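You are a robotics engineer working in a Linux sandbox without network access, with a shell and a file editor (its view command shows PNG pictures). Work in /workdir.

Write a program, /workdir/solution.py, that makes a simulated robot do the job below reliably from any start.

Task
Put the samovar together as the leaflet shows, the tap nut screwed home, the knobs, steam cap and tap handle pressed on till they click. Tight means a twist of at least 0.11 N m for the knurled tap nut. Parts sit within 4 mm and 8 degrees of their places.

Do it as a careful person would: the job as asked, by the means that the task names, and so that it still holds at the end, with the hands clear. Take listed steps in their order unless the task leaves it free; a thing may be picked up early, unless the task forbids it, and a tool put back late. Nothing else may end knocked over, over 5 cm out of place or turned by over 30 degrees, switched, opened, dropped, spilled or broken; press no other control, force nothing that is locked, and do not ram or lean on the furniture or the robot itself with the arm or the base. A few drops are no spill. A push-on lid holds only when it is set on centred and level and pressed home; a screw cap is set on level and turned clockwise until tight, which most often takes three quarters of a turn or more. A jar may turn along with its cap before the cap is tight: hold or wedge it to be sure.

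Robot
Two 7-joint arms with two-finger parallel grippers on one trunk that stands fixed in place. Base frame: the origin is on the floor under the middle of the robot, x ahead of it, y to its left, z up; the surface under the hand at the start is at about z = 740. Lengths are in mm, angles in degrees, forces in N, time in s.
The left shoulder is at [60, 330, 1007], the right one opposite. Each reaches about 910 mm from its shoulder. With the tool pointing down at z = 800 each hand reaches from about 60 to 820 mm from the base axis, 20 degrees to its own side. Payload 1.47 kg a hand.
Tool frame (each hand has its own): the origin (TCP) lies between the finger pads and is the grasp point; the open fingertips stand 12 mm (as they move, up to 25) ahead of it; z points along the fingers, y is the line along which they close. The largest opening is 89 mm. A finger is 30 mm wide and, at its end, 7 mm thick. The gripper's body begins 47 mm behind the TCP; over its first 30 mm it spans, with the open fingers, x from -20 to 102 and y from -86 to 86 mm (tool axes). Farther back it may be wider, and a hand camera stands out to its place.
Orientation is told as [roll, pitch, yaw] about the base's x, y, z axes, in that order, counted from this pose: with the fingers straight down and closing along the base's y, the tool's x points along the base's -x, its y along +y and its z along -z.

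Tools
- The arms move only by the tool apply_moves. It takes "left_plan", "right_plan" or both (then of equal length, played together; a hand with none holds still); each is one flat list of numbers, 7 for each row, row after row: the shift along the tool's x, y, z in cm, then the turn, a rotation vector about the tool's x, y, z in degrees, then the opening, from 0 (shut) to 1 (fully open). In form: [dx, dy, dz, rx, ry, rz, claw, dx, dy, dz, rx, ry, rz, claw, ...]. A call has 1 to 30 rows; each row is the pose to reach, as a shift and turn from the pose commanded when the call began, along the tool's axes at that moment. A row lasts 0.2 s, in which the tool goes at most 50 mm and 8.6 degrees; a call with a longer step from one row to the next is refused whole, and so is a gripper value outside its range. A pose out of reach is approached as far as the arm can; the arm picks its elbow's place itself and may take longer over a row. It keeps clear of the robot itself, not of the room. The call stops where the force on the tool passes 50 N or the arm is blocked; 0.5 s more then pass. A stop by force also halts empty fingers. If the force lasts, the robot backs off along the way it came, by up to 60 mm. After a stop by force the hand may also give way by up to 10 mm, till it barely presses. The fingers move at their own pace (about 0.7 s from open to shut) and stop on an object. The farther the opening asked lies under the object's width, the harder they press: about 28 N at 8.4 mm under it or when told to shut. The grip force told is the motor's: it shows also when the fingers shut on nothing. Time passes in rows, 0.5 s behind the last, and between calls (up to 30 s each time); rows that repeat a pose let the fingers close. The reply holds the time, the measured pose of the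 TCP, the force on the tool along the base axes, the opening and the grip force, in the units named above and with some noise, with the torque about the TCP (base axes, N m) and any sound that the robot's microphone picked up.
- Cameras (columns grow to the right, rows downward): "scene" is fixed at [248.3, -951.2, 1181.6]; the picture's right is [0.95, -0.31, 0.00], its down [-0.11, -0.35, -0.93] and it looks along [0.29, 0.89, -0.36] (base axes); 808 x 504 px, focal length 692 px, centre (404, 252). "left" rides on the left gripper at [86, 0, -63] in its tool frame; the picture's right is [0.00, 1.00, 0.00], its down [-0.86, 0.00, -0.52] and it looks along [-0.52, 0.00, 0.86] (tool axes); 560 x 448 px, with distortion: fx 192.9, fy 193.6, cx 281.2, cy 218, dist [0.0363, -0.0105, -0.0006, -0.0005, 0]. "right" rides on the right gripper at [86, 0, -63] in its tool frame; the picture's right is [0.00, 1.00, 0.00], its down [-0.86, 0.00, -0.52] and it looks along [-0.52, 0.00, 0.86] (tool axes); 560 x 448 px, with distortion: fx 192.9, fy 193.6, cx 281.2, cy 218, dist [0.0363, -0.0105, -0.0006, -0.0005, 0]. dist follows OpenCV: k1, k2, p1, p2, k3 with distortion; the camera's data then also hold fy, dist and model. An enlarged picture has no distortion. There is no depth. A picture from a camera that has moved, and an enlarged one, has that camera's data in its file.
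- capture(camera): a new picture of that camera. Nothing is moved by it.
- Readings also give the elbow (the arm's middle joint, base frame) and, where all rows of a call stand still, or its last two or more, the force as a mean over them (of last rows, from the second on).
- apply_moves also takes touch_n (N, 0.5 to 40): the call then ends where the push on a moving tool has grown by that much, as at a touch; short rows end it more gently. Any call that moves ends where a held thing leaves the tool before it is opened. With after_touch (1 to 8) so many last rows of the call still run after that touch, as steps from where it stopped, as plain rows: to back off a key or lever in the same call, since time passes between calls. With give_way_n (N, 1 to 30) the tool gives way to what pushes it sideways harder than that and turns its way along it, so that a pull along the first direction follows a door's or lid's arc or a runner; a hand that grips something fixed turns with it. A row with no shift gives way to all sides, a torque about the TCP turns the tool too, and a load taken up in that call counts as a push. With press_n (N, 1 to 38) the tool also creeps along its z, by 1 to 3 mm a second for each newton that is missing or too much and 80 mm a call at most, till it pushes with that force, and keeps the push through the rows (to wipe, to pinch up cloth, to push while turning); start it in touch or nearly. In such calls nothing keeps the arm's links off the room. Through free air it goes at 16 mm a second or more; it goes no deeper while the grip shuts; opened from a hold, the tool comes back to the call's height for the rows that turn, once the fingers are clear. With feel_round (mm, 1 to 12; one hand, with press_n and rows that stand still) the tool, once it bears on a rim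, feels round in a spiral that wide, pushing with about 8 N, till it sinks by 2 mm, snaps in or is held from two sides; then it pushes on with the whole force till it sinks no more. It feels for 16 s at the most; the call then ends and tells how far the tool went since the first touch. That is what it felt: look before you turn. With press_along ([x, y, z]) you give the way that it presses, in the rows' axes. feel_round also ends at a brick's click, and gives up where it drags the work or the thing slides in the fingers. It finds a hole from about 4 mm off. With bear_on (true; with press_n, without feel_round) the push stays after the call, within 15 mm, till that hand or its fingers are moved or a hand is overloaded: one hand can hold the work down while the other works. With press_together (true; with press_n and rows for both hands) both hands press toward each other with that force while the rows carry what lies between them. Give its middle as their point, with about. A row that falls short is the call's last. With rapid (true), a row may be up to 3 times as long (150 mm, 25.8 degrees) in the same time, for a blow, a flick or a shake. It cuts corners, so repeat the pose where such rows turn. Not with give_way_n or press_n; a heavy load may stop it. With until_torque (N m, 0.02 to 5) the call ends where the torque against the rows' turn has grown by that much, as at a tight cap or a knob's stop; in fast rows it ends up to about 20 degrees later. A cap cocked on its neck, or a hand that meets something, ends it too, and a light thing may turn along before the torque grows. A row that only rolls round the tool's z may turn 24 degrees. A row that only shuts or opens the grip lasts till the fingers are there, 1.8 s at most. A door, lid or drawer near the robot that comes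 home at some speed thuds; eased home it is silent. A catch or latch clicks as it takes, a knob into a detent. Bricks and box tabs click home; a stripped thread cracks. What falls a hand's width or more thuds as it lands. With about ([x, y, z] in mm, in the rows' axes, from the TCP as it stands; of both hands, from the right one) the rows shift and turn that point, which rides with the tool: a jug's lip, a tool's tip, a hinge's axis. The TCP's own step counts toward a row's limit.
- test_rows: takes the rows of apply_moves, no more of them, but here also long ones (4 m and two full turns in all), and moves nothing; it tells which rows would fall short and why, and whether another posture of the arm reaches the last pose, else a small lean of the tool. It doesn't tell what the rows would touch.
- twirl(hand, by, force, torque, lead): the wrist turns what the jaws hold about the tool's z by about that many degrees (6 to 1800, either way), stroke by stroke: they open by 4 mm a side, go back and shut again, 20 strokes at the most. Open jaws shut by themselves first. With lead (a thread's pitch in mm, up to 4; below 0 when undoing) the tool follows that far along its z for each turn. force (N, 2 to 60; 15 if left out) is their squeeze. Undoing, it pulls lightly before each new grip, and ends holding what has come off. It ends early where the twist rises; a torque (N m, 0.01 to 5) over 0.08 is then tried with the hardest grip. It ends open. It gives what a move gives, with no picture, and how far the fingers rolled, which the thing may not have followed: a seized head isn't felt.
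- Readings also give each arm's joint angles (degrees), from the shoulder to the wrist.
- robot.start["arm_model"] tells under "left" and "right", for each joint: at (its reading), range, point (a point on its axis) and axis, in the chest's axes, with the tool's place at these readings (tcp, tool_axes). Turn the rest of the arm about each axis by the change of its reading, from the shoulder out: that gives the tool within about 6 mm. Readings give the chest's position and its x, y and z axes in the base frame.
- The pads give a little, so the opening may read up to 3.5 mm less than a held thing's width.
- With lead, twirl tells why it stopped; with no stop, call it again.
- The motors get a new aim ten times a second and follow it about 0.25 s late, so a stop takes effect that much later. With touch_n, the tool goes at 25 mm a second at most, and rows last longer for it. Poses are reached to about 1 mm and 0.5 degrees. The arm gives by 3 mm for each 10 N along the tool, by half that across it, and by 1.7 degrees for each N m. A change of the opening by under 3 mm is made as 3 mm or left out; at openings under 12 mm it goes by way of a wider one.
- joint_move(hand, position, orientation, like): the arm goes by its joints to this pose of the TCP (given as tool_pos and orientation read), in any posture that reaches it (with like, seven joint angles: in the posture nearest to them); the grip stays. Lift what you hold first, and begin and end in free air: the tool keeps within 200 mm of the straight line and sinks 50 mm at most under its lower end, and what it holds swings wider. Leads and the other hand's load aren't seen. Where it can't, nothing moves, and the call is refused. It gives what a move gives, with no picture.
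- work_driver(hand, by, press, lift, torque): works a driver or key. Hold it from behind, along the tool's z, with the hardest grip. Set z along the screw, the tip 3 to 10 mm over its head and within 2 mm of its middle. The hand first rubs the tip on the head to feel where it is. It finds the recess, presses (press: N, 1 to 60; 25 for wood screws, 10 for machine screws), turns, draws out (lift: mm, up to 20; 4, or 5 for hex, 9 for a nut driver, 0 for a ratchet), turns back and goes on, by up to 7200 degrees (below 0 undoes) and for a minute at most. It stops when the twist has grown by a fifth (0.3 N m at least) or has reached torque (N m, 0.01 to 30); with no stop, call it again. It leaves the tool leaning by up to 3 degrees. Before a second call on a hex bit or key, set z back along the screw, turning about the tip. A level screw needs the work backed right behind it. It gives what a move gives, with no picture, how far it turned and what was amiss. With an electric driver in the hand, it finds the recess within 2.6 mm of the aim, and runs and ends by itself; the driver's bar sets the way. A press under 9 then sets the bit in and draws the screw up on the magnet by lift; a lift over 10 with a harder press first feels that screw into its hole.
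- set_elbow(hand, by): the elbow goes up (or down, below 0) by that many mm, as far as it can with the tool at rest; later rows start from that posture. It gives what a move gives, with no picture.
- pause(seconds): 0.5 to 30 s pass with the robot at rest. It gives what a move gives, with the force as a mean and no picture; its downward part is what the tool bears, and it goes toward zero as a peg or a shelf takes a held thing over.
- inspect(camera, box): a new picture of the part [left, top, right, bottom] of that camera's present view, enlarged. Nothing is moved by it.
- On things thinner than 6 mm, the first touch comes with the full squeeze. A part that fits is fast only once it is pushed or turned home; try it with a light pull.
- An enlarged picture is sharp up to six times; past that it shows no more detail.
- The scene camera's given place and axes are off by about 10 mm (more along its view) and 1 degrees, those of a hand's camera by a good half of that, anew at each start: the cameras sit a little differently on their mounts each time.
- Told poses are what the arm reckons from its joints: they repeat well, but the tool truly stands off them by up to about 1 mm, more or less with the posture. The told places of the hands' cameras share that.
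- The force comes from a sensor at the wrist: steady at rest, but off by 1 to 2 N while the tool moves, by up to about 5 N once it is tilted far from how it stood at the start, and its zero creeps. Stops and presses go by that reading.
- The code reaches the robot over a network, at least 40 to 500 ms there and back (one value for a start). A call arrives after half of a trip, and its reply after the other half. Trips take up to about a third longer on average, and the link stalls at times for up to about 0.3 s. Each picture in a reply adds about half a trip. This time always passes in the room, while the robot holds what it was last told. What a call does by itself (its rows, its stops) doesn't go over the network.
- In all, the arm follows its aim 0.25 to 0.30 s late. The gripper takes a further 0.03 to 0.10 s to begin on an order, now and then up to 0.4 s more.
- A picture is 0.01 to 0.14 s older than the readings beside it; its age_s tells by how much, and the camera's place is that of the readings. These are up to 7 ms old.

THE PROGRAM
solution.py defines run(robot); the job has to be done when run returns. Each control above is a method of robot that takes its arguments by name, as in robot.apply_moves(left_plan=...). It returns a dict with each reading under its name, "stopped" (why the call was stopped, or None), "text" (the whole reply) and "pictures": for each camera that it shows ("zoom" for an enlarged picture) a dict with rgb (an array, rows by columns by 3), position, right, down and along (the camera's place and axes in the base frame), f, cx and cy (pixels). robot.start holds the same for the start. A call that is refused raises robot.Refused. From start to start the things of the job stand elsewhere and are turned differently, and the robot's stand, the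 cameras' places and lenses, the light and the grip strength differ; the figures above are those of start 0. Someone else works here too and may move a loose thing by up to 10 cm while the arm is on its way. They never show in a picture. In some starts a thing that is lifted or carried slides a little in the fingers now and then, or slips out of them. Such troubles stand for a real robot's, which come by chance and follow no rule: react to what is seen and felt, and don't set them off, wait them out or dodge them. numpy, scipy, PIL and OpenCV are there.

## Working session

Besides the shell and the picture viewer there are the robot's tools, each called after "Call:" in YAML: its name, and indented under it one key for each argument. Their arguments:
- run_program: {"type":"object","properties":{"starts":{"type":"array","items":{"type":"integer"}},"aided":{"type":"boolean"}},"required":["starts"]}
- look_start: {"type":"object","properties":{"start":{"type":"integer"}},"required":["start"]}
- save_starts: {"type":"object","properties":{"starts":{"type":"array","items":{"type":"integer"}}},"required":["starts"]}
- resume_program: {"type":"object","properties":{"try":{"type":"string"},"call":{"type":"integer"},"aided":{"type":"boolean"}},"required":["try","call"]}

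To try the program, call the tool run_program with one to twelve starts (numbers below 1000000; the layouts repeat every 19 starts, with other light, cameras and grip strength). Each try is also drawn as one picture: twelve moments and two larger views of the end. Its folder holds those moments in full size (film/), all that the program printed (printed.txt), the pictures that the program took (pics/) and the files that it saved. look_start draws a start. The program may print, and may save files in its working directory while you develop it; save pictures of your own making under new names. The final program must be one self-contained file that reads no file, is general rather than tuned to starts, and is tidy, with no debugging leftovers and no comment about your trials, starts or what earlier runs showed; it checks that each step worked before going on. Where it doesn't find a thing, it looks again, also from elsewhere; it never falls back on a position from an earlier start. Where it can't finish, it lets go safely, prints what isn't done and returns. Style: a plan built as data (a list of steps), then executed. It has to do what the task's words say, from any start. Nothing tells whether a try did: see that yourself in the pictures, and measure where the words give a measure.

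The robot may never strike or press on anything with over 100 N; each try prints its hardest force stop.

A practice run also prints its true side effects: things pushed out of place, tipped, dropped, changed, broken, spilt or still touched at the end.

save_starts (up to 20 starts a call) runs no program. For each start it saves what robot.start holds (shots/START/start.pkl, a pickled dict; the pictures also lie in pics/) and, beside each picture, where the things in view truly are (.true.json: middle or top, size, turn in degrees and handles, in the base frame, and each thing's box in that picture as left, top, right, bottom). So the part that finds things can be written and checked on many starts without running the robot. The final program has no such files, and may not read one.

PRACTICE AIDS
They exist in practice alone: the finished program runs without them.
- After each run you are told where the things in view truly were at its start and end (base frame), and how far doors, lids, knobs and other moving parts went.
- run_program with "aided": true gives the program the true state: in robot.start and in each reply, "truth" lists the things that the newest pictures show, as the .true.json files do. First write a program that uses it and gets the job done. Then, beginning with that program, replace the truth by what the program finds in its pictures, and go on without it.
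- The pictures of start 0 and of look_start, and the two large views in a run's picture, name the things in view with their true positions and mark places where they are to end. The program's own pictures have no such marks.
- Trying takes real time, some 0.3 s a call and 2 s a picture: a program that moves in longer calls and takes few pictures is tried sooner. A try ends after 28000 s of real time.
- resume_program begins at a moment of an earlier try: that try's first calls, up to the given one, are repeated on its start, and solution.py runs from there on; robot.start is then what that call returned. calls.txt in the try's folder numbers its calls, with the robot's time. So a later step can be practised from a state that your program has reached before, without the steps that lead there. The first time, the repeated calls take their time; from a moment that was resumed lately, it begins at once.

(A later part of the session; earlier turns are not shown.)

View /workdir/v/a.jpg

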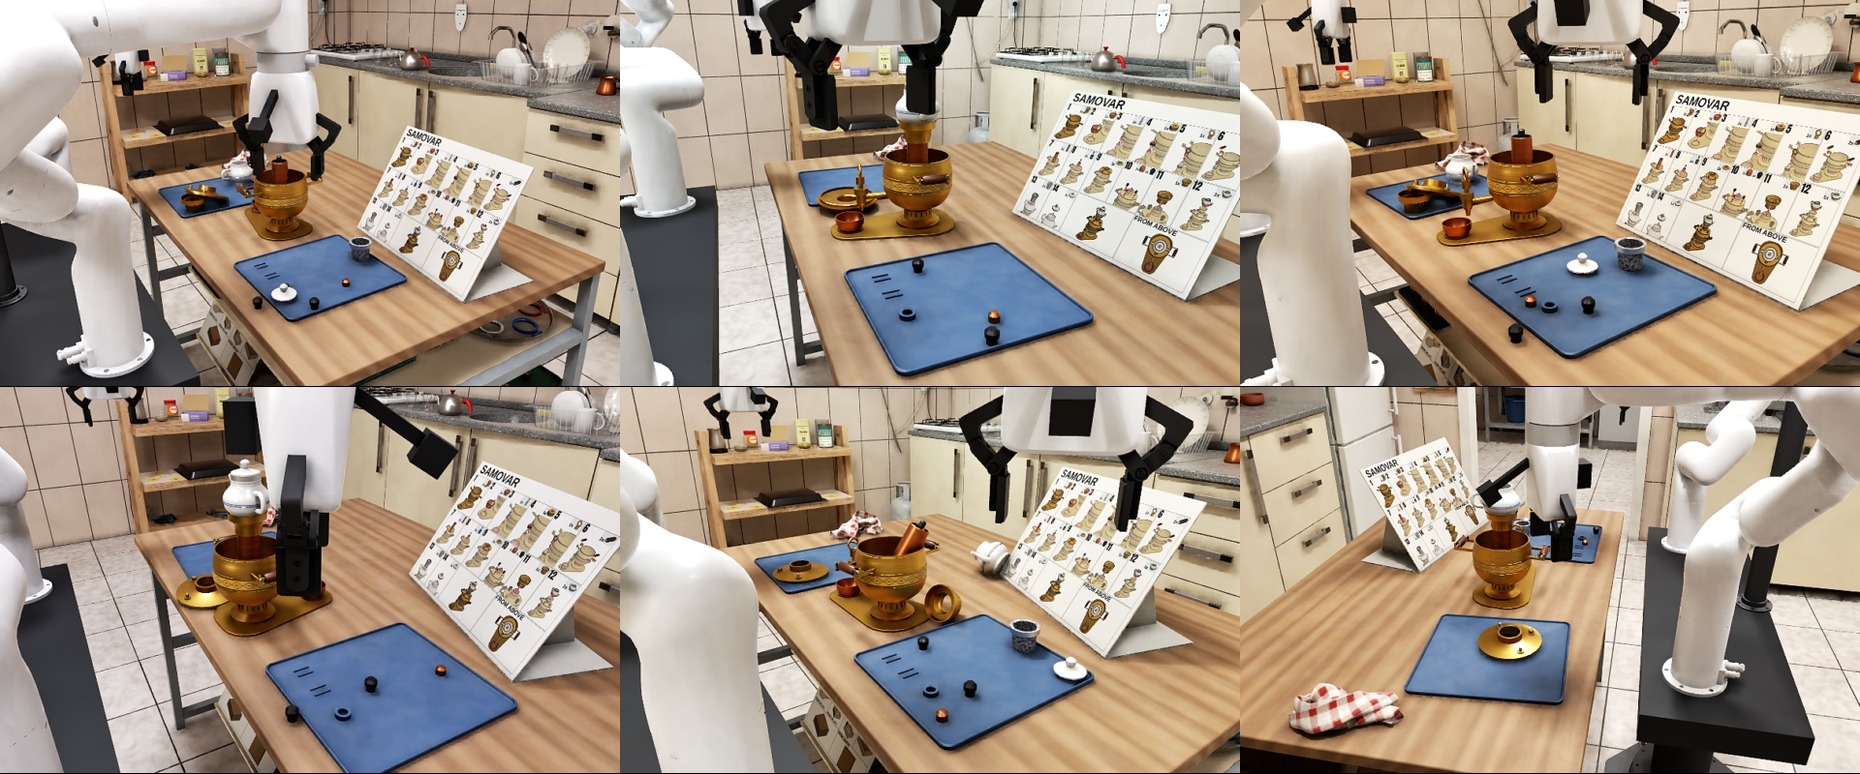

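```bash
cd /workdir; cat dev/g.sh; for s in 131 123 122; do echo == $s; grep -n -A60 "TEST drop lid" runs/023_start$s/log.txt | grep -v -E "apply_moves|inspect|capture" | cut -c1-190 | head -22; done
```

```text
g(){ awk -v a=$2 -v b=$3 '{n=substr($1,2)+0} n>=a&&n<=b' runs/$1/log.txt | grep -E "${4:-plan|!!|see |search|==}" | sed -E 's/ [0-9]+s r[0-9]+//; s/array//; s/moved \[[^]]*\]//; s/ +/ /g; s/see //' | cut -c1-160; }
== 131
498:[538 990s r1930] !! TEST drop lid
499-[539 994s r1935]     l 15  [475.0, 166.2, 994.1] [0.2, 0.5, -152.8] F [0.7, -0.3, -0.3] Tz 0.01 w 0.0 20.8 j7 46.6 
500-[539 994s r1935] !! trouble in place the lid slipped out of the fingers
501-[540 995s r1937]     l 5 {'touch_n': 6.0} [475.8, 166.3, 1014.0] [0.2, 0.5, -152.8] F [0.8, -0.2, -0.6] Tz 0.0 w 0.0 20.3 j7 46.4 
502-[541 998s r1939]     l 9  [512.5, 60.7, 1091.7] [-0.1, 9.6, -98.8] F [0.7, -0.4, -0.1] Tz 0.03 w 88.8 0.1 j7 122.0 
503-[546 1003s r1947]     l 16  [498.0, 89.6, 1091.8] [-0.3, 9.8, 151.2] F [0.6, -0.5, -0.4] Tz 0.01 w 88.8 0.1 j7 -2.2 
504-[550 1003s r1954]   see see_samovar body 0.67 moved [ 0.35  0.86 -0.    0.   -0.   -0.13] at [516.3   81.29 739.99] lean 0.0 err (array([ 0.06, -0.61, -0.01]), 0, -3.0)
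505-[551 1009s r1959]     l 15  [493.5, 186.7, 939.5] [0.0, 10.2, 48.4] F [0.5, -0.4, -0.5] Tz -0.03 w 88.8 0.1 j7 -121.3 
506-[556 1013s r1966]     l 16  [448.4, 177.1, 939.0] [-0.3, 10.1, 158.3] F [0.4, -0.3, -0.3] Tz 0.02 w 88.8 0.1 j7 -11.4 
507-[561 1018s r1975]     l 16  [473.3, 137.6, 974.5] [0.3, 9.8, -91.6] F [0.7, -0.3, -0.3] Tz 0.02 w 88.8 0.0 j7 122.0 
508-[562 1020s r1976]     l 3 {'touch_n': 8.0} [473.4, 136.6, 965.1] [-0.2, 9.7, -91.7] F [0.8, -0.3, -0.2] Tz 0.03 w 88.8 0.1 j7 123.5 
509-[566 1020s r2028]   search lid [0.51 0.26 0.23 0.22] [528.3   66.54 739.95] lean 0 (array([  86.31, -224.44,  -25.05]), 21, -49.0)
510-[567 1032s r2038]     l 1  [473.7, 137.5, 987.5] [-0.2, 9.6, -91.6] F [0.7, -0.3, 0.0] Tz 0.02 w 88.8 0.1 j7 121.1 
511-[568 1034s r2039]     l 6  [522.3, 27.4, 977.6] [0.0, 10.5, -99.4] F [0.6, -0.3, -0.3] Tz 0.02 w 88.8 0.0 j7 136.4 
512-[569 1035s r2041]     l 3 {'touch_n': 8.0} [522.1, 27.5, 963.2] [-0.3, 9.8, -99.5] F [0.5, -0.4, -0.2] Tz 0.02 w 88.8 0.0 j7 137.3 
513-[571 1036s r2043]     l 1  [521.3, 27.0, 976.3] [-0.3, 9.8, -99.5] F [0.6, -0.1, -0.3] Tz 0.02 w 88.8 0.0 j7 136.5 
514-[572 1040s r2047]     l 16  [493.3, 86.0, 979.6] [-0.1, 10.2, 150.9] F [0.5, -0.4, -0.3] Tz 0.01 w 88.8 0.0 j7 34.7 
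515-[573 1042s r2048]     l 3 {'touch_n': 8.0} [493.9, 85.9, 967.8] [-0.1, 10.2, 150.5] F [0.4, -0.3, -0.1] Tz 0.02 w 88.8 0.1 j7 34.7 
516-[575 1043s r2050]     l 1  [493.9, 86.1, 981.1] [0.0, 10.1, 150.4] F [0.0, -0.1, -0.2] Tz 0.01 w 88.8 0.0 j7 33.9 
517-[576 1047s r2054]     l 16  [558.6, 92.4, 977.0] [0.0, 10.1, 40.8] F [0.5, -0.2, -0.4] Tz -0.03 w 88.8 0.0 j7 -80.7 
518-[577 1048s r2055]     l 3 {'touch_n': 8.0} [558.6, 92.4, 977.1] [0.0, 10.1, 40.8] F [0.3, -0.2, -0.5] Tz -0.02 w 88.8 0.2 j7 -80.7 
519-[578 1048s r2059]   see readings lid 0.0 moved [-4.9   8.53  0.44 14.   -0.   -0.  ] at [523.4   75.07 740.4 ] lean 14.0 err (array([  81.41, -219.54,  -25.05]), 21, -49.0)
== 123
462:[460 885s r1778] !! TEST drop lid
463-[461 890s r1784]     l 21  [388.0, -36.1, 993.5] [0.0, 0.0, 132.2] F [0.6, 0.5, -1.2] Tz -0.01 w 0.0 21.3 j7 3.4 
464-[461 890s r1784] !! trouble in place the lid slipped out of the fingers
465-[462 892s r1786]     l 5 {'touch_n': 6.0} [387.6, -35.6, 1013.5] [0.0, 0.0, 132.3] F [0.4, 0.3, -1.3] Tz -0.01 w 0.0 20.6 j7 2.8 
466-[463 896s r1790]     l 18  [451.6, 7.2, 1091.3] [-0.3, 10.0, -107.7] F [0.4, 0.3, -1.4] Tz 0.0 w 88.8 0.1 j7 121.3 
467-[468 901s r1797]     l 16  [440.8, 40.3, 1091.3] [-0.2, 10.2, 143.2] F [0.3, 0.2, -1.2] Tz -0.03 w 88.8 0.0 j7 -4.3 
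468-[472 901s r1805]   see see_samovar body 0.67 moved [-0.02 -0.74 -0.    0.   -0.    0.22] at [457.46  27.24 739.99] lean 0.0 err (array([-0.89,  0.04, -0.01]), 0, -168.0)
469-[473 908s r1810]     l 15  [374.3, -61.0, 938.7] [-0.3, 10.1, -118.4] F [0.5, 0.2, -1.3] Tz 0.01 w 88.8 0.2 j7 128.5 
470-[478 913s r1819]     l 16  [368.6, -15.0, 965.2] [0.0, 10.1, 132.0] F [0.8, 0.4, -1.3] Tz -0.04 w 88.8 0.0 j7 -7.4 
471-[483 915s r1825]     l 1  [368.6, -15.2, 966.1] [0.0, 10.1, 132.0] F [0.6, 0.4, -1.2] Tz -0.03 w 88.8 0.0 j7 -7.4 
472-[484 918s r1829]     l 16  [415.7, -25.1, 945.1] [-0.1, 10.1, 21.9] F [0.5, 0.6, -0.9] Tz 0.01 w 88.8 0.1 j7 -114.5 
473-[488 918s r1854]   search lid [0.27 0.13 0.12 0.09] [463.18  -4.61 739.85] lean 0 (array([  70.18, -348.61,  -25.15]), 22, -108.0)
474-[488 918s r1873]   search lid [0.29 0.22 0.12 0.1 ] [455.77   5.23 769.76] lean 180 (array([  62.79, -338.77,  -25.24]), 22, -108.0)
475-[489 938s r1890]     l 1  [415.2, -25.4, 974.7] [-0.1, 10.0, 21.9] F [0.2, 0.4, -1.0] Tz 0.0 w 88.8 0.0 j7 -114.6 
476-[490 942s r1894]     l 17  [463.9, 400.5, 1017.9] [0.2, 9.9, 77.6] F [0.3, 0.1, -1.0] Tz -0.02 w 88.8 0.0 j7 -121.1 
477-[495 947s r1904]     l 16  [444.7, 383.0, 1017.7] [0.0, 10.0, -172.0] F [0.6, 0.2, -1.0] Tz -0.02 w 88.8 0.1 j7 -12.3 
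478-[500 952s r1911]     l 16  [467.7, 370.7, 1017.7] [0.3, 9.8, -62.2] F [0.1, 0.6, -1.1] Tz 0.01 w 88.8 0.1 j7 101.5 
479-[504 952s r1939]   search lid [0.33 0.3  0.22 0.16] [386.22 342.61 744.57] lean 0 (array([ -6.74,  -1.39, -20.43]), 22, -108.0)
480-[504 952s r1956]   search lid [0.3  0.29 0.22 0.16] [396.13 339.66 743.83] lean 0 (array([  3.13,  -4.35, -21.17]), 22, -108.0)
481-[505 970s r1970]     l 13  [458.3, 65.1, 1017.4] [-0.3, 9.9, -101.9] F [0.4, 0.7, -1.0] Tz 0.0 w 88.8 0.0 j7 98.9 
482-[510 975s r1978]     l 16  [446.8, 88.4, 1018.1] [-0.2, 10.1, 148.2] F [0.3, 0.3, -1.0] Tz -0.02 w 88.8 0.2 j7 -12.3 
483-[515 980s r1987]     l 16  [473.5, 91.0, 1017.7] [0.0, 10.2, 38.2] F [0.0, 0.7, -1.1] Tz 0.02 w 88.8 0.0 j7 -116.5 
== 122
362:[336 712s r1413] !! TEST drop lid
363-[337 717s r1421]     l 22  [398.7, -25.0, 994.5] [-0.3, -0.1, 138.5] F [-0.1, 0.1, 0.1] Tz -0.01 w 0.0 20.8 j7 7.3 
364-[337 717s r1421] !! trouble in place the lid slipped out of the fingers
365-[338 718s r1423]     l 5 {'touch_n': 6.0} [399.2, -25.0, 1015.1] [-0.2, -0.1, 138.7] F [0.2, 0.2, 0.3] Tz -0.02 w 0.0 21.0 j7 7.0 
366-[339 722s r1427]     l 16  [461.3, -28.5, 1090.4] [0.1, 9.8, -109.8] F [0.1, 0.7, 0.2] Tz -0.02 w 88.8 0.1 j7 122.4 
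367-[344 727s r1436]     l 16  [453.5, 3.9, 1091.5] [0.1, 9.8, 140.5] F [-0.3, 0.1, 0.6] Tz -0.02 w 88.8 0.1 j7 -1.0 
368-[348 727s r1444]   see see_samovar body 0.62 moved [ 1.44  0.7  -0.    0.    0.    0.01] at [470.07  -9.06 740.  ] lean 0.0 err (array([ 1.01, -0.52, -0.01]), 0, 93.0)
369-[349 734s r1449]     l 15  [385.9, -50.3, 938.8] [0.0, 9.9, -116.6] F [0.4, 0.6, 0.3] Tz -0.01 w 88.8 0.0 j7 127.7 
370-[354 738s r1457]     l 16  [379.5, -5.2, 961.2] [-0.2, 10.2, 133.8] F [0.0, 0.0, 0.5] Tz -0.02 w 88.8 0.1 j7 -5.6 
371-[359 740s r1462]     l 1  [379.5, -5.0, 962.2] [-0.2, 10.2, 133.8] F [-0.1, 0.1, 0.5] Tz -0.01 w 88.8 0.2 j7 -5.6 
372-[360 744s r1465]     l 16  [426.3, -13.6, 974.0] [0.2, 10.1, 23.8] F [0.2, -0.1, 0.1] Tz -0.03 w 88.8 0.2 j7 -115.7 
373-[364 744s r1494]   search lid [0.89 0.35 0.29 0.16] [480.34  -2.66 740.  ] lean 0 (array([  55.32, -133.66,  -24.  ]), 25, -155.0)
374-[365 756s r1503]     l 1  [425.2, -14.4, 986.9] [0.2, 10.1, 23.8] F [0.3, -0.2, -0.1] Tz -0.02 w 88.8 0.0 j7 -115.5 
375-[366 758s r1504]     l 6  [515.3, 18.2, 978.3] [-0.1, 9.9, 31.4] F [0.0, -0.3, 0.0] Tz -0.03 w 88.8 0.2 j7 -113.7 
376-[367 761s r1507]     l 4 {'touch_n': 8.0} [513.6, 18.4, 928.7] [-0.1, 9.9, 31.4] F [0.0, -0.2, 0.1] Tz -0.02 w 88.8 0.0 j7 -113.2 
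377-[369 762s r1509]     l 2  [514.0, 18.1, 975.4] [0.2, 10.0, 31.7] F [-0.2, -0.3, -0.2] Tz -0.02 w 88.8 0.0 j7 -112.7 
378-[370 766s r1513]     l 16  [449.4, 23.0, 978.1] [0.3, 10.1, 141.7] F [0.1, 0.1, 0.2] Tz -0.03 w 88.8 0.0 j7 -1.6 
379-[371 768s r1514]     l 3 {'touch_n': 8.0} [448.9, 21.7, 965.7] [-0.2, 10.0, 141.6] F [-0.2, 0.4, 0.7] Tz -0.02 w 88.8 0.0 j7 -0.5 
380-[373 769s r1517]     l 1  [449.2, 21.7, 978.7] [-0.2, 10.0, 141.6] F [0.1, 0.4, 0.3] Tz -0.02 w 88.8 0.1 j7 -0.8 
381-[374 772s r1520]     l 16  [467.0, -40.5, 978.0] [0.2, 10.2, -108.4] F [0.2, 0.8, -0.2] Tz -0.01 w 88.8 0.1 j7 125.0 
382-[375 774s r1522]     l 3 {'touch_n': 8.0} [468.0, -40.3, 965.9] [-0.3, 9.8, -108.5] F [0.4, 1.0, 0.3] Tz -0.01 w 88.8 0.1 j7 124.8 
383-[376 774s r1526]   see readings lid 0.0 moved [0. 0. 0. 0. 0. 0.] at [480.34  -2.66 740.  ] lean 0.1 err (array([  55.32, -133.66,  -24.  ]), 25, -155.0)
```

```bash
cd /workdir && cat src/d_search.py src/b_parts.py && cat dev/dv.py
```

```text
# ---------------------------------------------------------------- finding things

TRAY_SIZE, TRAY_CORNER, TRAY_EDGE_Z, TRAY_RIM_Z = np.array([300.8, 280.8]), 14.0, 3.0, 8.0
ON_A_LEVEL = [4.0, 4.0, 0.7, 0.3, 0.3, 8.0]
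LYING = [4.0, 4.0, 0.4, 1.0, 1.0, 8.0]
ANY_WAY = [4.0, 4.0, 3.0, 8.0, 8.0, 8.0]


def blueness(view):
    """About 0.2 for the trays' blue, 0 for the pale floor and -0.2 for the table's wood."""
    red, _, blue = cv2.split(cv2.GaussianBlur(view.rgb * view.mount.balance, (0, 0), 1.2))
    return (blue - red) / (blue + red + 20) + np.interp(red, (0, 50, 150, 220), (0, 0.09, 0.09, 0.03))


def tray_region(view, near):
    """The middle of the tray-sized blue patch near a point, and its outline in pixels."""
    mask = cv2.morphologyEx((blueness(view) > 0.08).astype(np.uint8), cv2.MORPH_OPEN, np.ones((5, 5)))
    patches = []
    for outline in cv2.findContours(mask, cv2.RETR_EXTERNAL, cv2.CHAIN_APPROX_SIMPLE)[0]:
        ground = view.on_level(outline[:, 0], TABLE_Z + TRAY_FLOOR)[:, :2].astype(np.float32)
        middle, sides, _ = cv2.minAreaRect(ground)
        distance = np.linalg.norm(np.subtract(middle, near[:2]))
        if cv2.contourArea(ground) > 0.2 * TRAY_SIZE.prod() and max(sides) < 1.5 * TRAY_SIZE[0] and distance < 320:
            patches.append((distance + 2 * np.abs(sides - TRAY_SIZE).sum(), np.array(middle), outline))
    return min(patches, key=lambda patch: patch[0], default=(np.inf, None, None))[1:]


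def tray_border(view, near):
    """Pixels where the tray's blue meets the table's wood."""
    _, outline = tray_region(view, near)
    if outline is None:
        return np.zeros((0, 2))
    blue = blueness(view)
    band = cv2.polylines(np.zeros(blue.shape, np.uint8), [cv2.convexHull(outline)], True, 1, 21)
    wood = np.percentile(blue[band > 0], 20)
    cool = (blue > 0.4 * wood).astype(np.uint8)
    border = cool - cv2.erode(cool, cv2.getStructuringElement(cv2.MORPH_CROSS, (3, 3)))
    for beside, size in ((blue > 0.08, 13), (blue < 0.65 * wood, 9)):
        border &= cv2.dilate(beside.astype(np.uint8), np.ones((size, size)))
    return np.argwhere(border & band)[::5, ::-1]


def beyond_tray(tray, points):
    """How far the points lie outside the tray's outline; negative inside."""
    out = np.abs(local(tray, points)[..., :2]) - TRAY_SIZE / 2 + TRAY_CORNER
    return np.linalg.norm(np.maximum(out, 0), axis=-1) + np.minimum(out.max(-1), 0) - TRAY_CORNER


def fit_tray(views, middle):
    """Fit the tray's place and, with it, how the camera of these views sits on its mount."""
    mount, borders = views[0].mount, [tray_border(view, middle) for view in views]

    def misses(x):
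        mount.error = nudged(pose(), x[:6])
        ground = np.vstack([view.on_level(b, TABLE_Z + TRAY_EDGE_Z) for view, b in zip(views, borders)])
        return np.r_[beyond_tray(pose([*x[6:8], TABLE_Z], turn(EZ, x[8])), ground), x[:3] / 8, x[3:6]]

    fits = []
    for yaw in (0, 30, 60, 90, 120, 150):
        fits.append(least_squares(misses, np.r_[np.zeros(6), middle, yaw], loss="cauchy", f_scale=6, max_nfev=25))
    best = min(fits, key=lambda result: result.cost)
    for scale in (2.0, 0.7):
        best = least_squares(misses, best.x, loss="cauchy", f_scale=scale)
    on_outline = np.abs(misses(best.x)) < 2.0
    yaw = (best.x[8] + 90) % 180 - 90
    return pose([*best.x[6:8], TABLE_Z], turn(EZ, yaw)) if on_outline.sum() > 200 else None


def likeness(thing, views, others=()):
    """How well the views bear out the thing in its place, from 0 to 1; None if they don't show it."""
    edges, weights, colours = [], [], []
    for view in views:
        points, normals, outline = view.edges_of(thing, others)
        if len(points) > 12:
            edges.append(view.edge_support(points, normals, max(1.1, 0.35 * view.scale(thing.centre))))
            weights.append(np.where(outline, 1.0, 0.4))
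            every = slice(None, None, 1 + len(thing.shape.skin) // 300)
            skin = carry(thing.frame, thing.shape.skin[every])
            seen = view.sees(skin, [thing, *others])
            colours.append(view.colour_distance(skin[seen], thing.shape.colours[every][seen]) < 1.5)
    if not edges:
        return None
    colours = np.concatenate(colours)
    tint = min(1.0, 0.6 + colours.sum() / max(len(colours), 1))
    return tint * float(np.average(np.concatenate(edges), weights=np.concatenate(weights)))


def shift_scores(thing, views, shifts, step, others=()):
    """The summed support of the thing's edges for each shift of it, and the most that it could be."""
    total, count = np.zeros(len(shifts)), 8.0
    for view in views:
        points, normals, outline = view.edges_of(thing, others, spacing=7.0)
        every = slice(None, None, 1 + len(points) // 150)
        weights = np.where(outline[every], 1.0, 0.4)
        slack = max(1.2, 0.6 * step * view.scale(thing.centre))
        total += view.edge_support(points[every] + shifts[:, None], normals[every], slack) @ weights
        count += weights.sum()
    return total, count


def grid(half, step, axes=(EX, EY)):
    line = step * np.arange(-round(half / step), round(half / step) + 1)
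    return np.array(list(product(line, repeat=len(axes)))) @ np.array(axes)


def yaws(half, step):
    return [turn(EZ, angle) for angle in grid(half, step, [1.0])]


def settle(thing, views, spread, others=(), half=4.0, axes=(EX, EY), turns=(np.eye(3),), pivot=None):
    """Search round the thing's supposed pose, fit it there and tell its likeness."""
    step = max(0.7, half / 10)
    shifts, tried = grid(half, step, axes), []
    for rotation in turns:
        frame = turned(thing.frame, thing.centre if pivot is None else pivot[:3, 3], rotation)
        support, most = shift_scores(thing.at(frame), views, shifts, step, others)
        far = np.linalg.norm(shifts, axis=1) / half + min(1.0, np.linalg.norm(rotvec(rotation)) / 4)
        evidence = support - (0.25 + 0.01 * far) * most
        tried.append((evidence.max(), shifted(frame, shifts[evidence.argmax()])))
    thing.frame = max(tried, key=lambda item: item[0])[1]
    fit([thing], views, spread, others, pivot=pivot)
    return likeness(thing, views, others) or 0.0


def resting_ways(shape):
    """The rotations in which a shape can rest on a level, upright first."""
    side = np.c_[shape.cloud[:, 1], shape.cloud[:, 2]]
    hull = cv2.approxPolyDP(cv2.convexHull(side.astype(np.float32)), 0.3, True)[:, 0].astype(float)
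    weight = shape.skin.mean(0)[1:]
    ways = []
    for a, b in zip(hull, np.roll(hull, -1, axis=0)):
        length, along = np.linalg.norm(b - a), (weight - a) @ unit(b - a)
        down = unit(a + along * unit(b - a) - weight)
        if -1.5 < along < length + 1.5 and down[0] < 0.02 and length > min(6.0, shape.radius / 2.5):
            ways.append(np.degrees(np.arctan2(abs(down[0]), -down[1])))
    return [turn(EX, tilt) for tilt in sorted(set(np.round(ways)))]


def search(thing, views, tilts, middle, half, floor, others):
    """Where round a point the views show this kind of thing best: (likeness, frame), best first."""
    shape, step, cell = thing.shape, np.clip(thing.shape.radius / 8, 2.0, 5.0), 80.0
    round_shape = Shape(*[lathe for lathe in shape.lathes
                          if lathe.frame[2, 2] > 0.99 and np.linalg.norm(lathe.frame[:2, 3]) < 8])
    guesses = []
    for tilt, corner in product(tilts, grid(half, cell) + [*middle[:2], 0]):
        standing = abs(tilt[2, 2]) > 0.99
        centres = corner + grid(cell / 2, step)
        centres[:, 2] = floor(centres) - ((shape.cloud - shape.centre) @ tilt[2]).min()
        votes, shown = np.zeros((2, len(centres)))
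        for view in views:
            if view.sees(centres[len(centres) // 2][None], ())[0]:
                held = view.holds(view.pixels(centres))
                shown += held
                votes += held & (view.colour_distance(centres, shape.colours[0])
                                 < min(0.7 * shape.radius, 25 if standing else 8) * view.scale(centres[0]))
        centres = centres[(votes > 0.6 * shown) & (shown >= min(2, len(views)))]
        for other in others:
            centres = centres[~inside(other, centres)]
        for yaw in (0,) if standing else range(0, 360, 15):
            if len(centres):
                frame = pose(centres.mean(0), turn(EZ, yaw) @ tilt) @ pose(-shape.centre)
                shifts = centres - centres.mean(0)
                support, most = shift_scores(Thing("", round_shape if standing else shape, frame), views, shifts, step)
                guesses.append((support.max() / most, thing.at(shifted(frame, shifts[support.argmax()]))))
    found, visited = [], []
    for _, guess in sorted(guesses, key=lambda item: -item[0]):
        if len(visited) < 6 and sum(np.linalg.norm(guess.centre - seen) < 15 for seen in visited) < 2:
            visited.append(guess.centre)
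            if abs(guess.frame[2, 2]) < 0.99:
                score = settle(guess, views, LYING, others, half=step * 0.7, turns=yaws(8, 4))
            else:
                guess.shape = round_shape
                score = settle(guess, views, ON_A_LEVEL, others, half=step * 0.7)
                if len(shape.lathes) > len(round_shape.lathes):
                    guess.shape = shape
                    score = settle(guess, views, ON_A_LEVEL, others, half=1.4,
                                   turns=yaws(180 * (len(visited) < 3), 200 / shape.radius))
            found.append((score, guess.frame))
    return sorted(found, key=lambda item: -item[0])


def inside(thing, points):
    """Whether the points lie in the cylinder round the thing's main lathe."""
    own, profile = local(thing.frame, points), thing.shape.lathes[0].start
    return ((np.hypot(own[:, 0], own[:, 1]) < profile[:, 0].max() + 2)
            & (own[:, 2] > -3) & (own[:, 2] < thing.shape.height + 5) & (thing.name != "body"))


# ---------------------------------------------------------------- the parts

BRASS, COPPER, BLACK, PALE = range(4)

# Places on the body, whose tap points along its -y, and on the lid, whose vent does too.
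RING_AT = np.array([0.0, -143.0, 0.0])
TAP_AT = np.array([0.0, -118.3, 0.0])
FORK_X, FORK_Y, FORK_Z = 104.5, 27.0, 130.0
PIN_X, VENT_Y, BOSS_Z = 52.0, -50.0, 13.0


def chain(points, radius, colour):
    return [rod(a, b, radius, colour) for a, b in zip(points, points[1:])]


def fork(side, y):
    return [rod((side * 68, y, 124.2), (side * 112, y, 124.2), 2.8, BRASS),
            *[rod((side * x, y, 127), (side * x, y, 137), 1.9, BRASS) for x in (FORK_X - 5.8, FORK_X + 5.8)]]


def stud(at, boss, radius, top):
    return Lathe([(0, 9), (boss, 9), (boss, BOSS_Z), (radius, BOSS_Z), (radius, top - 0.8),
                  (radius - 0.8, top), (0, top)], BRASS, at)


SHAPES = {
    "body": Shape(
        Lathe([(0, 5), (46, 5), (46, 11), (27, 21), (27, 36.4), (44.9, 44.7), (60.5, 60.9), (68.1, 74.9),
               (71.7, 93.8), (71.6, 111), (70.5, 126), (66.2, 150), (63, 150), (68.5, 110), (66, 80),
               (57, 62), (47, 52), (26, 52), (26, 59), (24, 59), (22, 55), (22, 52), (0, 52)],
              BRASS, crease=40.0),
        Lathe([(0, 43.5), (4.4, 43.5), (5.4, 57.6), (10, 62), (10, 88), (8, 88), (7, 87), (7, 66), (0, 66)],
              BRASS, TAP_AT),
        Lathe([(22.8, 4), (25.2, 4), (25.2, 7.2), (23, 7.2)], BRASS, RING_AT),
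        rod((0, -66, 73.5), (0, -110, 73.5), 6, BRASS),
        *[rod((0, y, 0), (0, y, 4), radius, BRASS, drawn=False) for y, radius in ((0, 70), (-80, 55), (-141, 44))],
        *[lathe for side, y in product((-1, 1), (-FORK_Y, FORK_Y)) for lathe in fork(side, y)]),
    "drip bowl": Shape(Lathe([(0, 0), (21.5, 0), (22, 5), (27.9, 13.7), (29, 27), (27, 27), (26.3, 14.7),
                              (20, 5), (0, 5)], COPPER, crease=35.0)),
    "tap cone": Shape(Lathe([(0, 0), (5, 0), (6.5, 1.5), (6.5, 22), (5, 22), (5, 45), (4, 46), (0, 46)], PALE)),
    "tap nut": Shape(Lathe([(10.5, 0), (13.5, 0), (13.5, 12), (5.5, 12), (5.5, 9), (10.5, 9)], BRASS)),
    "tap handle": Shape(Lathe([(0, 11), (5.2, 11), (5.2, 0), (8.5, 0), (8.5, 16), (0, 16)], BRASS),
                        torus((0, 0, 27), EY, 12.9, 2.85, BRASS)),
    "grip": Shape(Lathe([(0, 9), (6.6, 9), (8.9, 13), (8.9, 49), (6.6, 53), (0, 53)], COPPER, crease=50.0),
                  rod((0, 0, 0), (0, 0, 9), 2.7, PALE), rod((0, 0, 53), (0, 0, 62), 2.7, PALE)),
    "fire tube": Shape(Lathe([(18.5, 0), (21, 0), (21, 140), (18.5, 140), (18.5, 78), (14.4, 78), (14.4, 75),
                              (18.5, 75)], COPPER)),
    "basket": Shape(Lathe([(0, 0), (17.5, 0), (17.5, 35), (15.5, 35), (15.5, 3), (3, 3), (3, 62), (6.4, 64),
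                           (6.4, 74), (4.4, 76), (0, 76)], BLACK)),
    "lid": Shape(Lathe([(22, 0), (62, 0), (62, 5), (68, 5), (68, 8.7), (26, 16), (26, 30), (22, 30)], BRASS),
                 stud((-PIN_X, 0, 0), 7, 2.8, 22), stud((PIN_X, 0, 0), 7, 2.8, 22),
                 stud((0, VENT_Y, 0), 8.5, 5.2, 20)),
    "steam cap": Shape(Lathe([(0, 9), (5.4, 9), (5.4, 0), (8.5, 0), (8.5, 10), (5, 14), (0, 14)], COPPER)),
    "knob": Shape(Lathe([(0, 11), (3, 11), (3, 0), (7, 0), (7, 5.5), (10, 11), (10, 18), (6, 22), (0, 22)], BLACK)),
    "crown": Shape(Lathe([(22, 0), (25, 0), (25, 17.5), (36, 28), (36, 39.5), (38, 42), (35.5, 42), (33, 32),
                          (22, 32), (22, 17), (17, 14), (17, 10), (22, 10)], BRASS)),
    "teapot": Shape(
        Lathe([(0, 0), (30, 0), (30, 6), (40, 15.8), (43.7, 28), (42.2, 39.4), (35.4, 51.9), (27, 59),
               (27, 70), (23.5, 70), (23.5, 58), (40, 28), (0, 4)], PALE, crease=50.0),
        *chain([(40, 0, 21), (56, 0, 32), (62, 0, 50), (70, 0, 61)], 5.0, PALE),
        *chain([(-34, 0, 51), (-57, 0, 53), (-68, 0, 40), (-62, 0, 23), (-38, 0, 14)], 4.3, PALE)),
    "strainer": Shape(Lathe([(0, 0), (19.2, 0), (22.5, 36), (26.5, 36), (26.5, 45), (22, 45), (20.4, 44), (18, 3),
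                             (0, 3)], PALE, crease=40.0)),
    "teapot lid": Shape(Lathe([(0, 0), (19.3, 0), (19.3, 6), (26, 6), (26, 8.7), (5, 15.2), (8.3, 22),
                               (8.2, 26.3), (4.5, 30), (0, 30)], PALE, crease=60.0)),
}

# The tray of the small parts has a round nest and two pairs of rails.
FITTINGS_AT, RAIL_Z = (-95.0, -25.0, TRAY_FLOOR), 3.6
FITTINGS = Shape(Lathe([(7, 0), (12, 0), (12, 8), (7, 8)], PALE),
                 *[rod((-14, y, 2), (14, y, 2), 1.6, PALE) for y in (57.5, 72.5, 112.5, 127.5)])


import pickle,glob,sys,time,json
for _f in sorted(glob.glob('/workdir/src/*.py')): exec(compile(open(_f).read(),_f,'exec'))
np.set_printoptions(suppress=True,precision=2,linewidth=200)
_a=np.arctan2(.5171,.8559)
NOM=pose([86.2,0,-63.4],np.array([[0,1,0],[-np.cos(_a),0,-np.sin(_a)],[-np.sin(_a),0,np.cos(_a)]]).T)
def draw(view,things,S=1,gamma=.7):
    im=(255*(view.rgb/255.)**gamma).astype('u1'); im=cv2.resize(im,None,fx=S,fy=S,interpolation=cv2.INTER_CUBIC)
    for t in things:
        P,n,o=view.edges_of(t,things)
        for q,oo in zip((view.pixels(P)+.5)*S-.5,o): cv2.circle(im,(int(q[0]*16),int(q[1]*16)),14,(0,255,0) if oo else (255,0,255),-1,cv2.LINE_AA,4)
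    return im
def sheet(ims,cols,out='/workdir/v/a.jpg',w=None):
    if w: ims=[cv2.resize(i,(w,int(i.shape[0]*w/i.shape[1])),interpolation=cv2.INTER_AREA) for i in ims]
    H=max(i.shape[0] for i in ims); W=max(i.shape[1] for i in ims)
    A=np.zeros((H*((len(ims)+cols-1)//cols),W*cols,3),'u1')
    for k,i in enumerate(ims): A[k//cols*H:k//cols*H+i.shape[0],k%cols*W:k%cols*W+i.shape[1]]=i
    cv2.imwrite(out,A[...,::-1],[1,90])
NAMES={'copper drip bowl':'bowl','tap cone':'cone','wooden handle grip':'grip','copper fire tube':'tube','charcoal basket':'basket','samovar lid':'lid','samovar crown':'crown','china teapot':'teapot','tea strainer':'strainer','china teapot lid':'potlid','knurled tap nut':'nut','tap handle':'handle','black lid knob':'knob','samovar body':'body'}
TN={'copper drip bowl':'drip bowl','tap cone':'tap cone','wooden handle grip':'grip','copper fire tube':'fire tube','charcoal basket':'basket','samovar lid':'lid','samovar crown':'crown','china teapot':'teapot','tea strainer':'strainer','china teapot lid':'teapot lid','knurled tap nut':'tap nut','tap handle':'tap handle','black lid knob':'knob','samovar body':'body'}
def mkview(d):
    v=View.__new__(View); vars(v).update(d); v.mount=Mount(**{'balance':np.ones(3),**d['mount']})
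    if 'png' in d: v.rgb=cv2.imdecode(d['png'],1); v.size=np.array(v.rgb.shape[1::-1]); v.wobble=np.zeros(6)
    v.tones=cv2.GaussianBlur(5*(v.rgb+np.float32(10))**0.7,(0,0),0.9); v._edge_distances=v._colours=None; return v
def loadsv(s):
    D=pickle.load(open(f'/tmp/sv{s}.pkl','rb')); D['views']=[[mkview(v) for v in vs] for vs in D['views']]
    D['things']=[Thing(n,SHAPES[n],f) for n,f in D['things'] if f is not None]; return D
def loadpk(f):
    d=pickle.load(open(f,'rb')); v=mkview(d); return v,Thing(d['name'],SHAPES[d['name']],d['after']),[Thing(n,SHAPES.get(n,FITTINGS),f) for n,f in d['others']],d
def crop(v,c,half,things=(),W=200):
    S=3; im=draw(v,things,S); p=v.pixels(np.array(c,float))*S; h=half*v.scale(np.array(c,float))*S
    return cv2.warpAffine(im,np.array([[W/2/h,0,W/2-p[0]*W/2/h],[0,W/2/h,W/2-p[1]*W/2/h]]),(W,W))
def loadstate(d,call=None):
    class R: Refused=ValueError
    d='/workdir/runs/'+d; R.start=pickle.load(open(d+'/rec.pkl','rb'))[0]; A=Assembly(R); b=A.bench
    call=call or min(int(f.split('state')[-1][:-4]) for f in glob.glob(d+'/state*.pkl')); S=pickle.load(open(f'{d}/state{call}.pkl','rb'))
    for t,s in zip(b.things+[b.fittings],S['things']): t.frame,t.seated,t.astray=s
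    vars(b).update(S['bench']); b.parked={h for h in b.hands if h.side in S['parked']}
    for h,x in zip(b.hands,S['hands']): vars(h.mount).update(x['mount']); h.opening=x['opening']; h.reply=x['reply']
    return A
def topview(b,x0=150,x1=950,y0=-560,y1=560,S=1):
    im=np.full((int((x1-x0)*S),int((y1-y0)*S),3),255,'u1'); P=b.cloud(); P=P[np.argsort(P[:,2])]
    C=cv2.applyColorMap(np.clip(np.sqrt(np.maximum(P[:,2]-740,0))*16,0,255).astype('u1')[:,None],cv2.COLORMAP_TURBO)[:,0,::-1]
    for p,c in zip(P,C): cv2.circle(im,(int((y1-p[1])*S),int((x1-p[0])*S)),1,c.tolist(),-1)
    return im
def zooms(d):
    "call number -> picture loader"
    d='/workdir/runs/'+d; rec=pickle.load(open(d+'/rec.pkl','rb'))[1]
    fs=sorted(glob.glob(d+'/pics/*_zoom.json'),key=lambda f:int(f.split('/')[-1].split('_')[0])); ins=[r for r in rec if r[1]=='inspect']
    return {r[0]:(f,r[2]['camera'],r[3].get('truth')) for r,f in zip(ins,fs)}
def zpic(z):
    p=json.load(open(z[0])); p['rgb']=cv2.imread(z[0][:-4]+'png')[...,::-1]; return p
def bodyviews(d):
    A=loadstate(d); b=A.bench; Z=zooms(d); c0=min(int(f.split('state')[-1][:-4]) for f in glob.glob('/workdir/runs/'+d+'/state*.pkl'))
    import re
    c=[int(re.match(r'\[(\d+)',l)[1]) for l in open('/workdir/runs/'+d+'/log.txt') if 'search body' in l][0]
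    cs=[k for k in Z if k<=c][-8:]; h=b.hands[Z[cs[0]][1]=='right']
    tr=[q for k in cs for q in Z[k][2] or [] if q['name']=='samovar body']
    return A,[View(stitched([zpic(Z[k]) for k in cs[i:i+4]]),h.mount,88.8) for i in (0,4)],tr[0] if tr else None
def viewsat(d,call,n,whole=False):
    "bench state before that call, and the last n views up to it"
    cs=sorted(int(f.split('state')[-1][:-4]) for f in glob.glob('/workdir/runs/'+d+'/state*.pkl')); A=loadstate(d,max(c for c in cs if c<=call))
    Z=zooms(d); ks=[k for k in Z if k<=call][-n*(4 if whole else 1):]; h=A.bench.hands[Z[ks[0]][1]=='right']
    P=[stitched([zpic(Z[k]) for k in ks[i:i+4]]) for i in range(0,len(ks),4)] if whole else [zpic(Z[k]) for k in ks]
    return A,[View(p,h.mount,88.8) for p in P],Z[ks[-1]][2]
```

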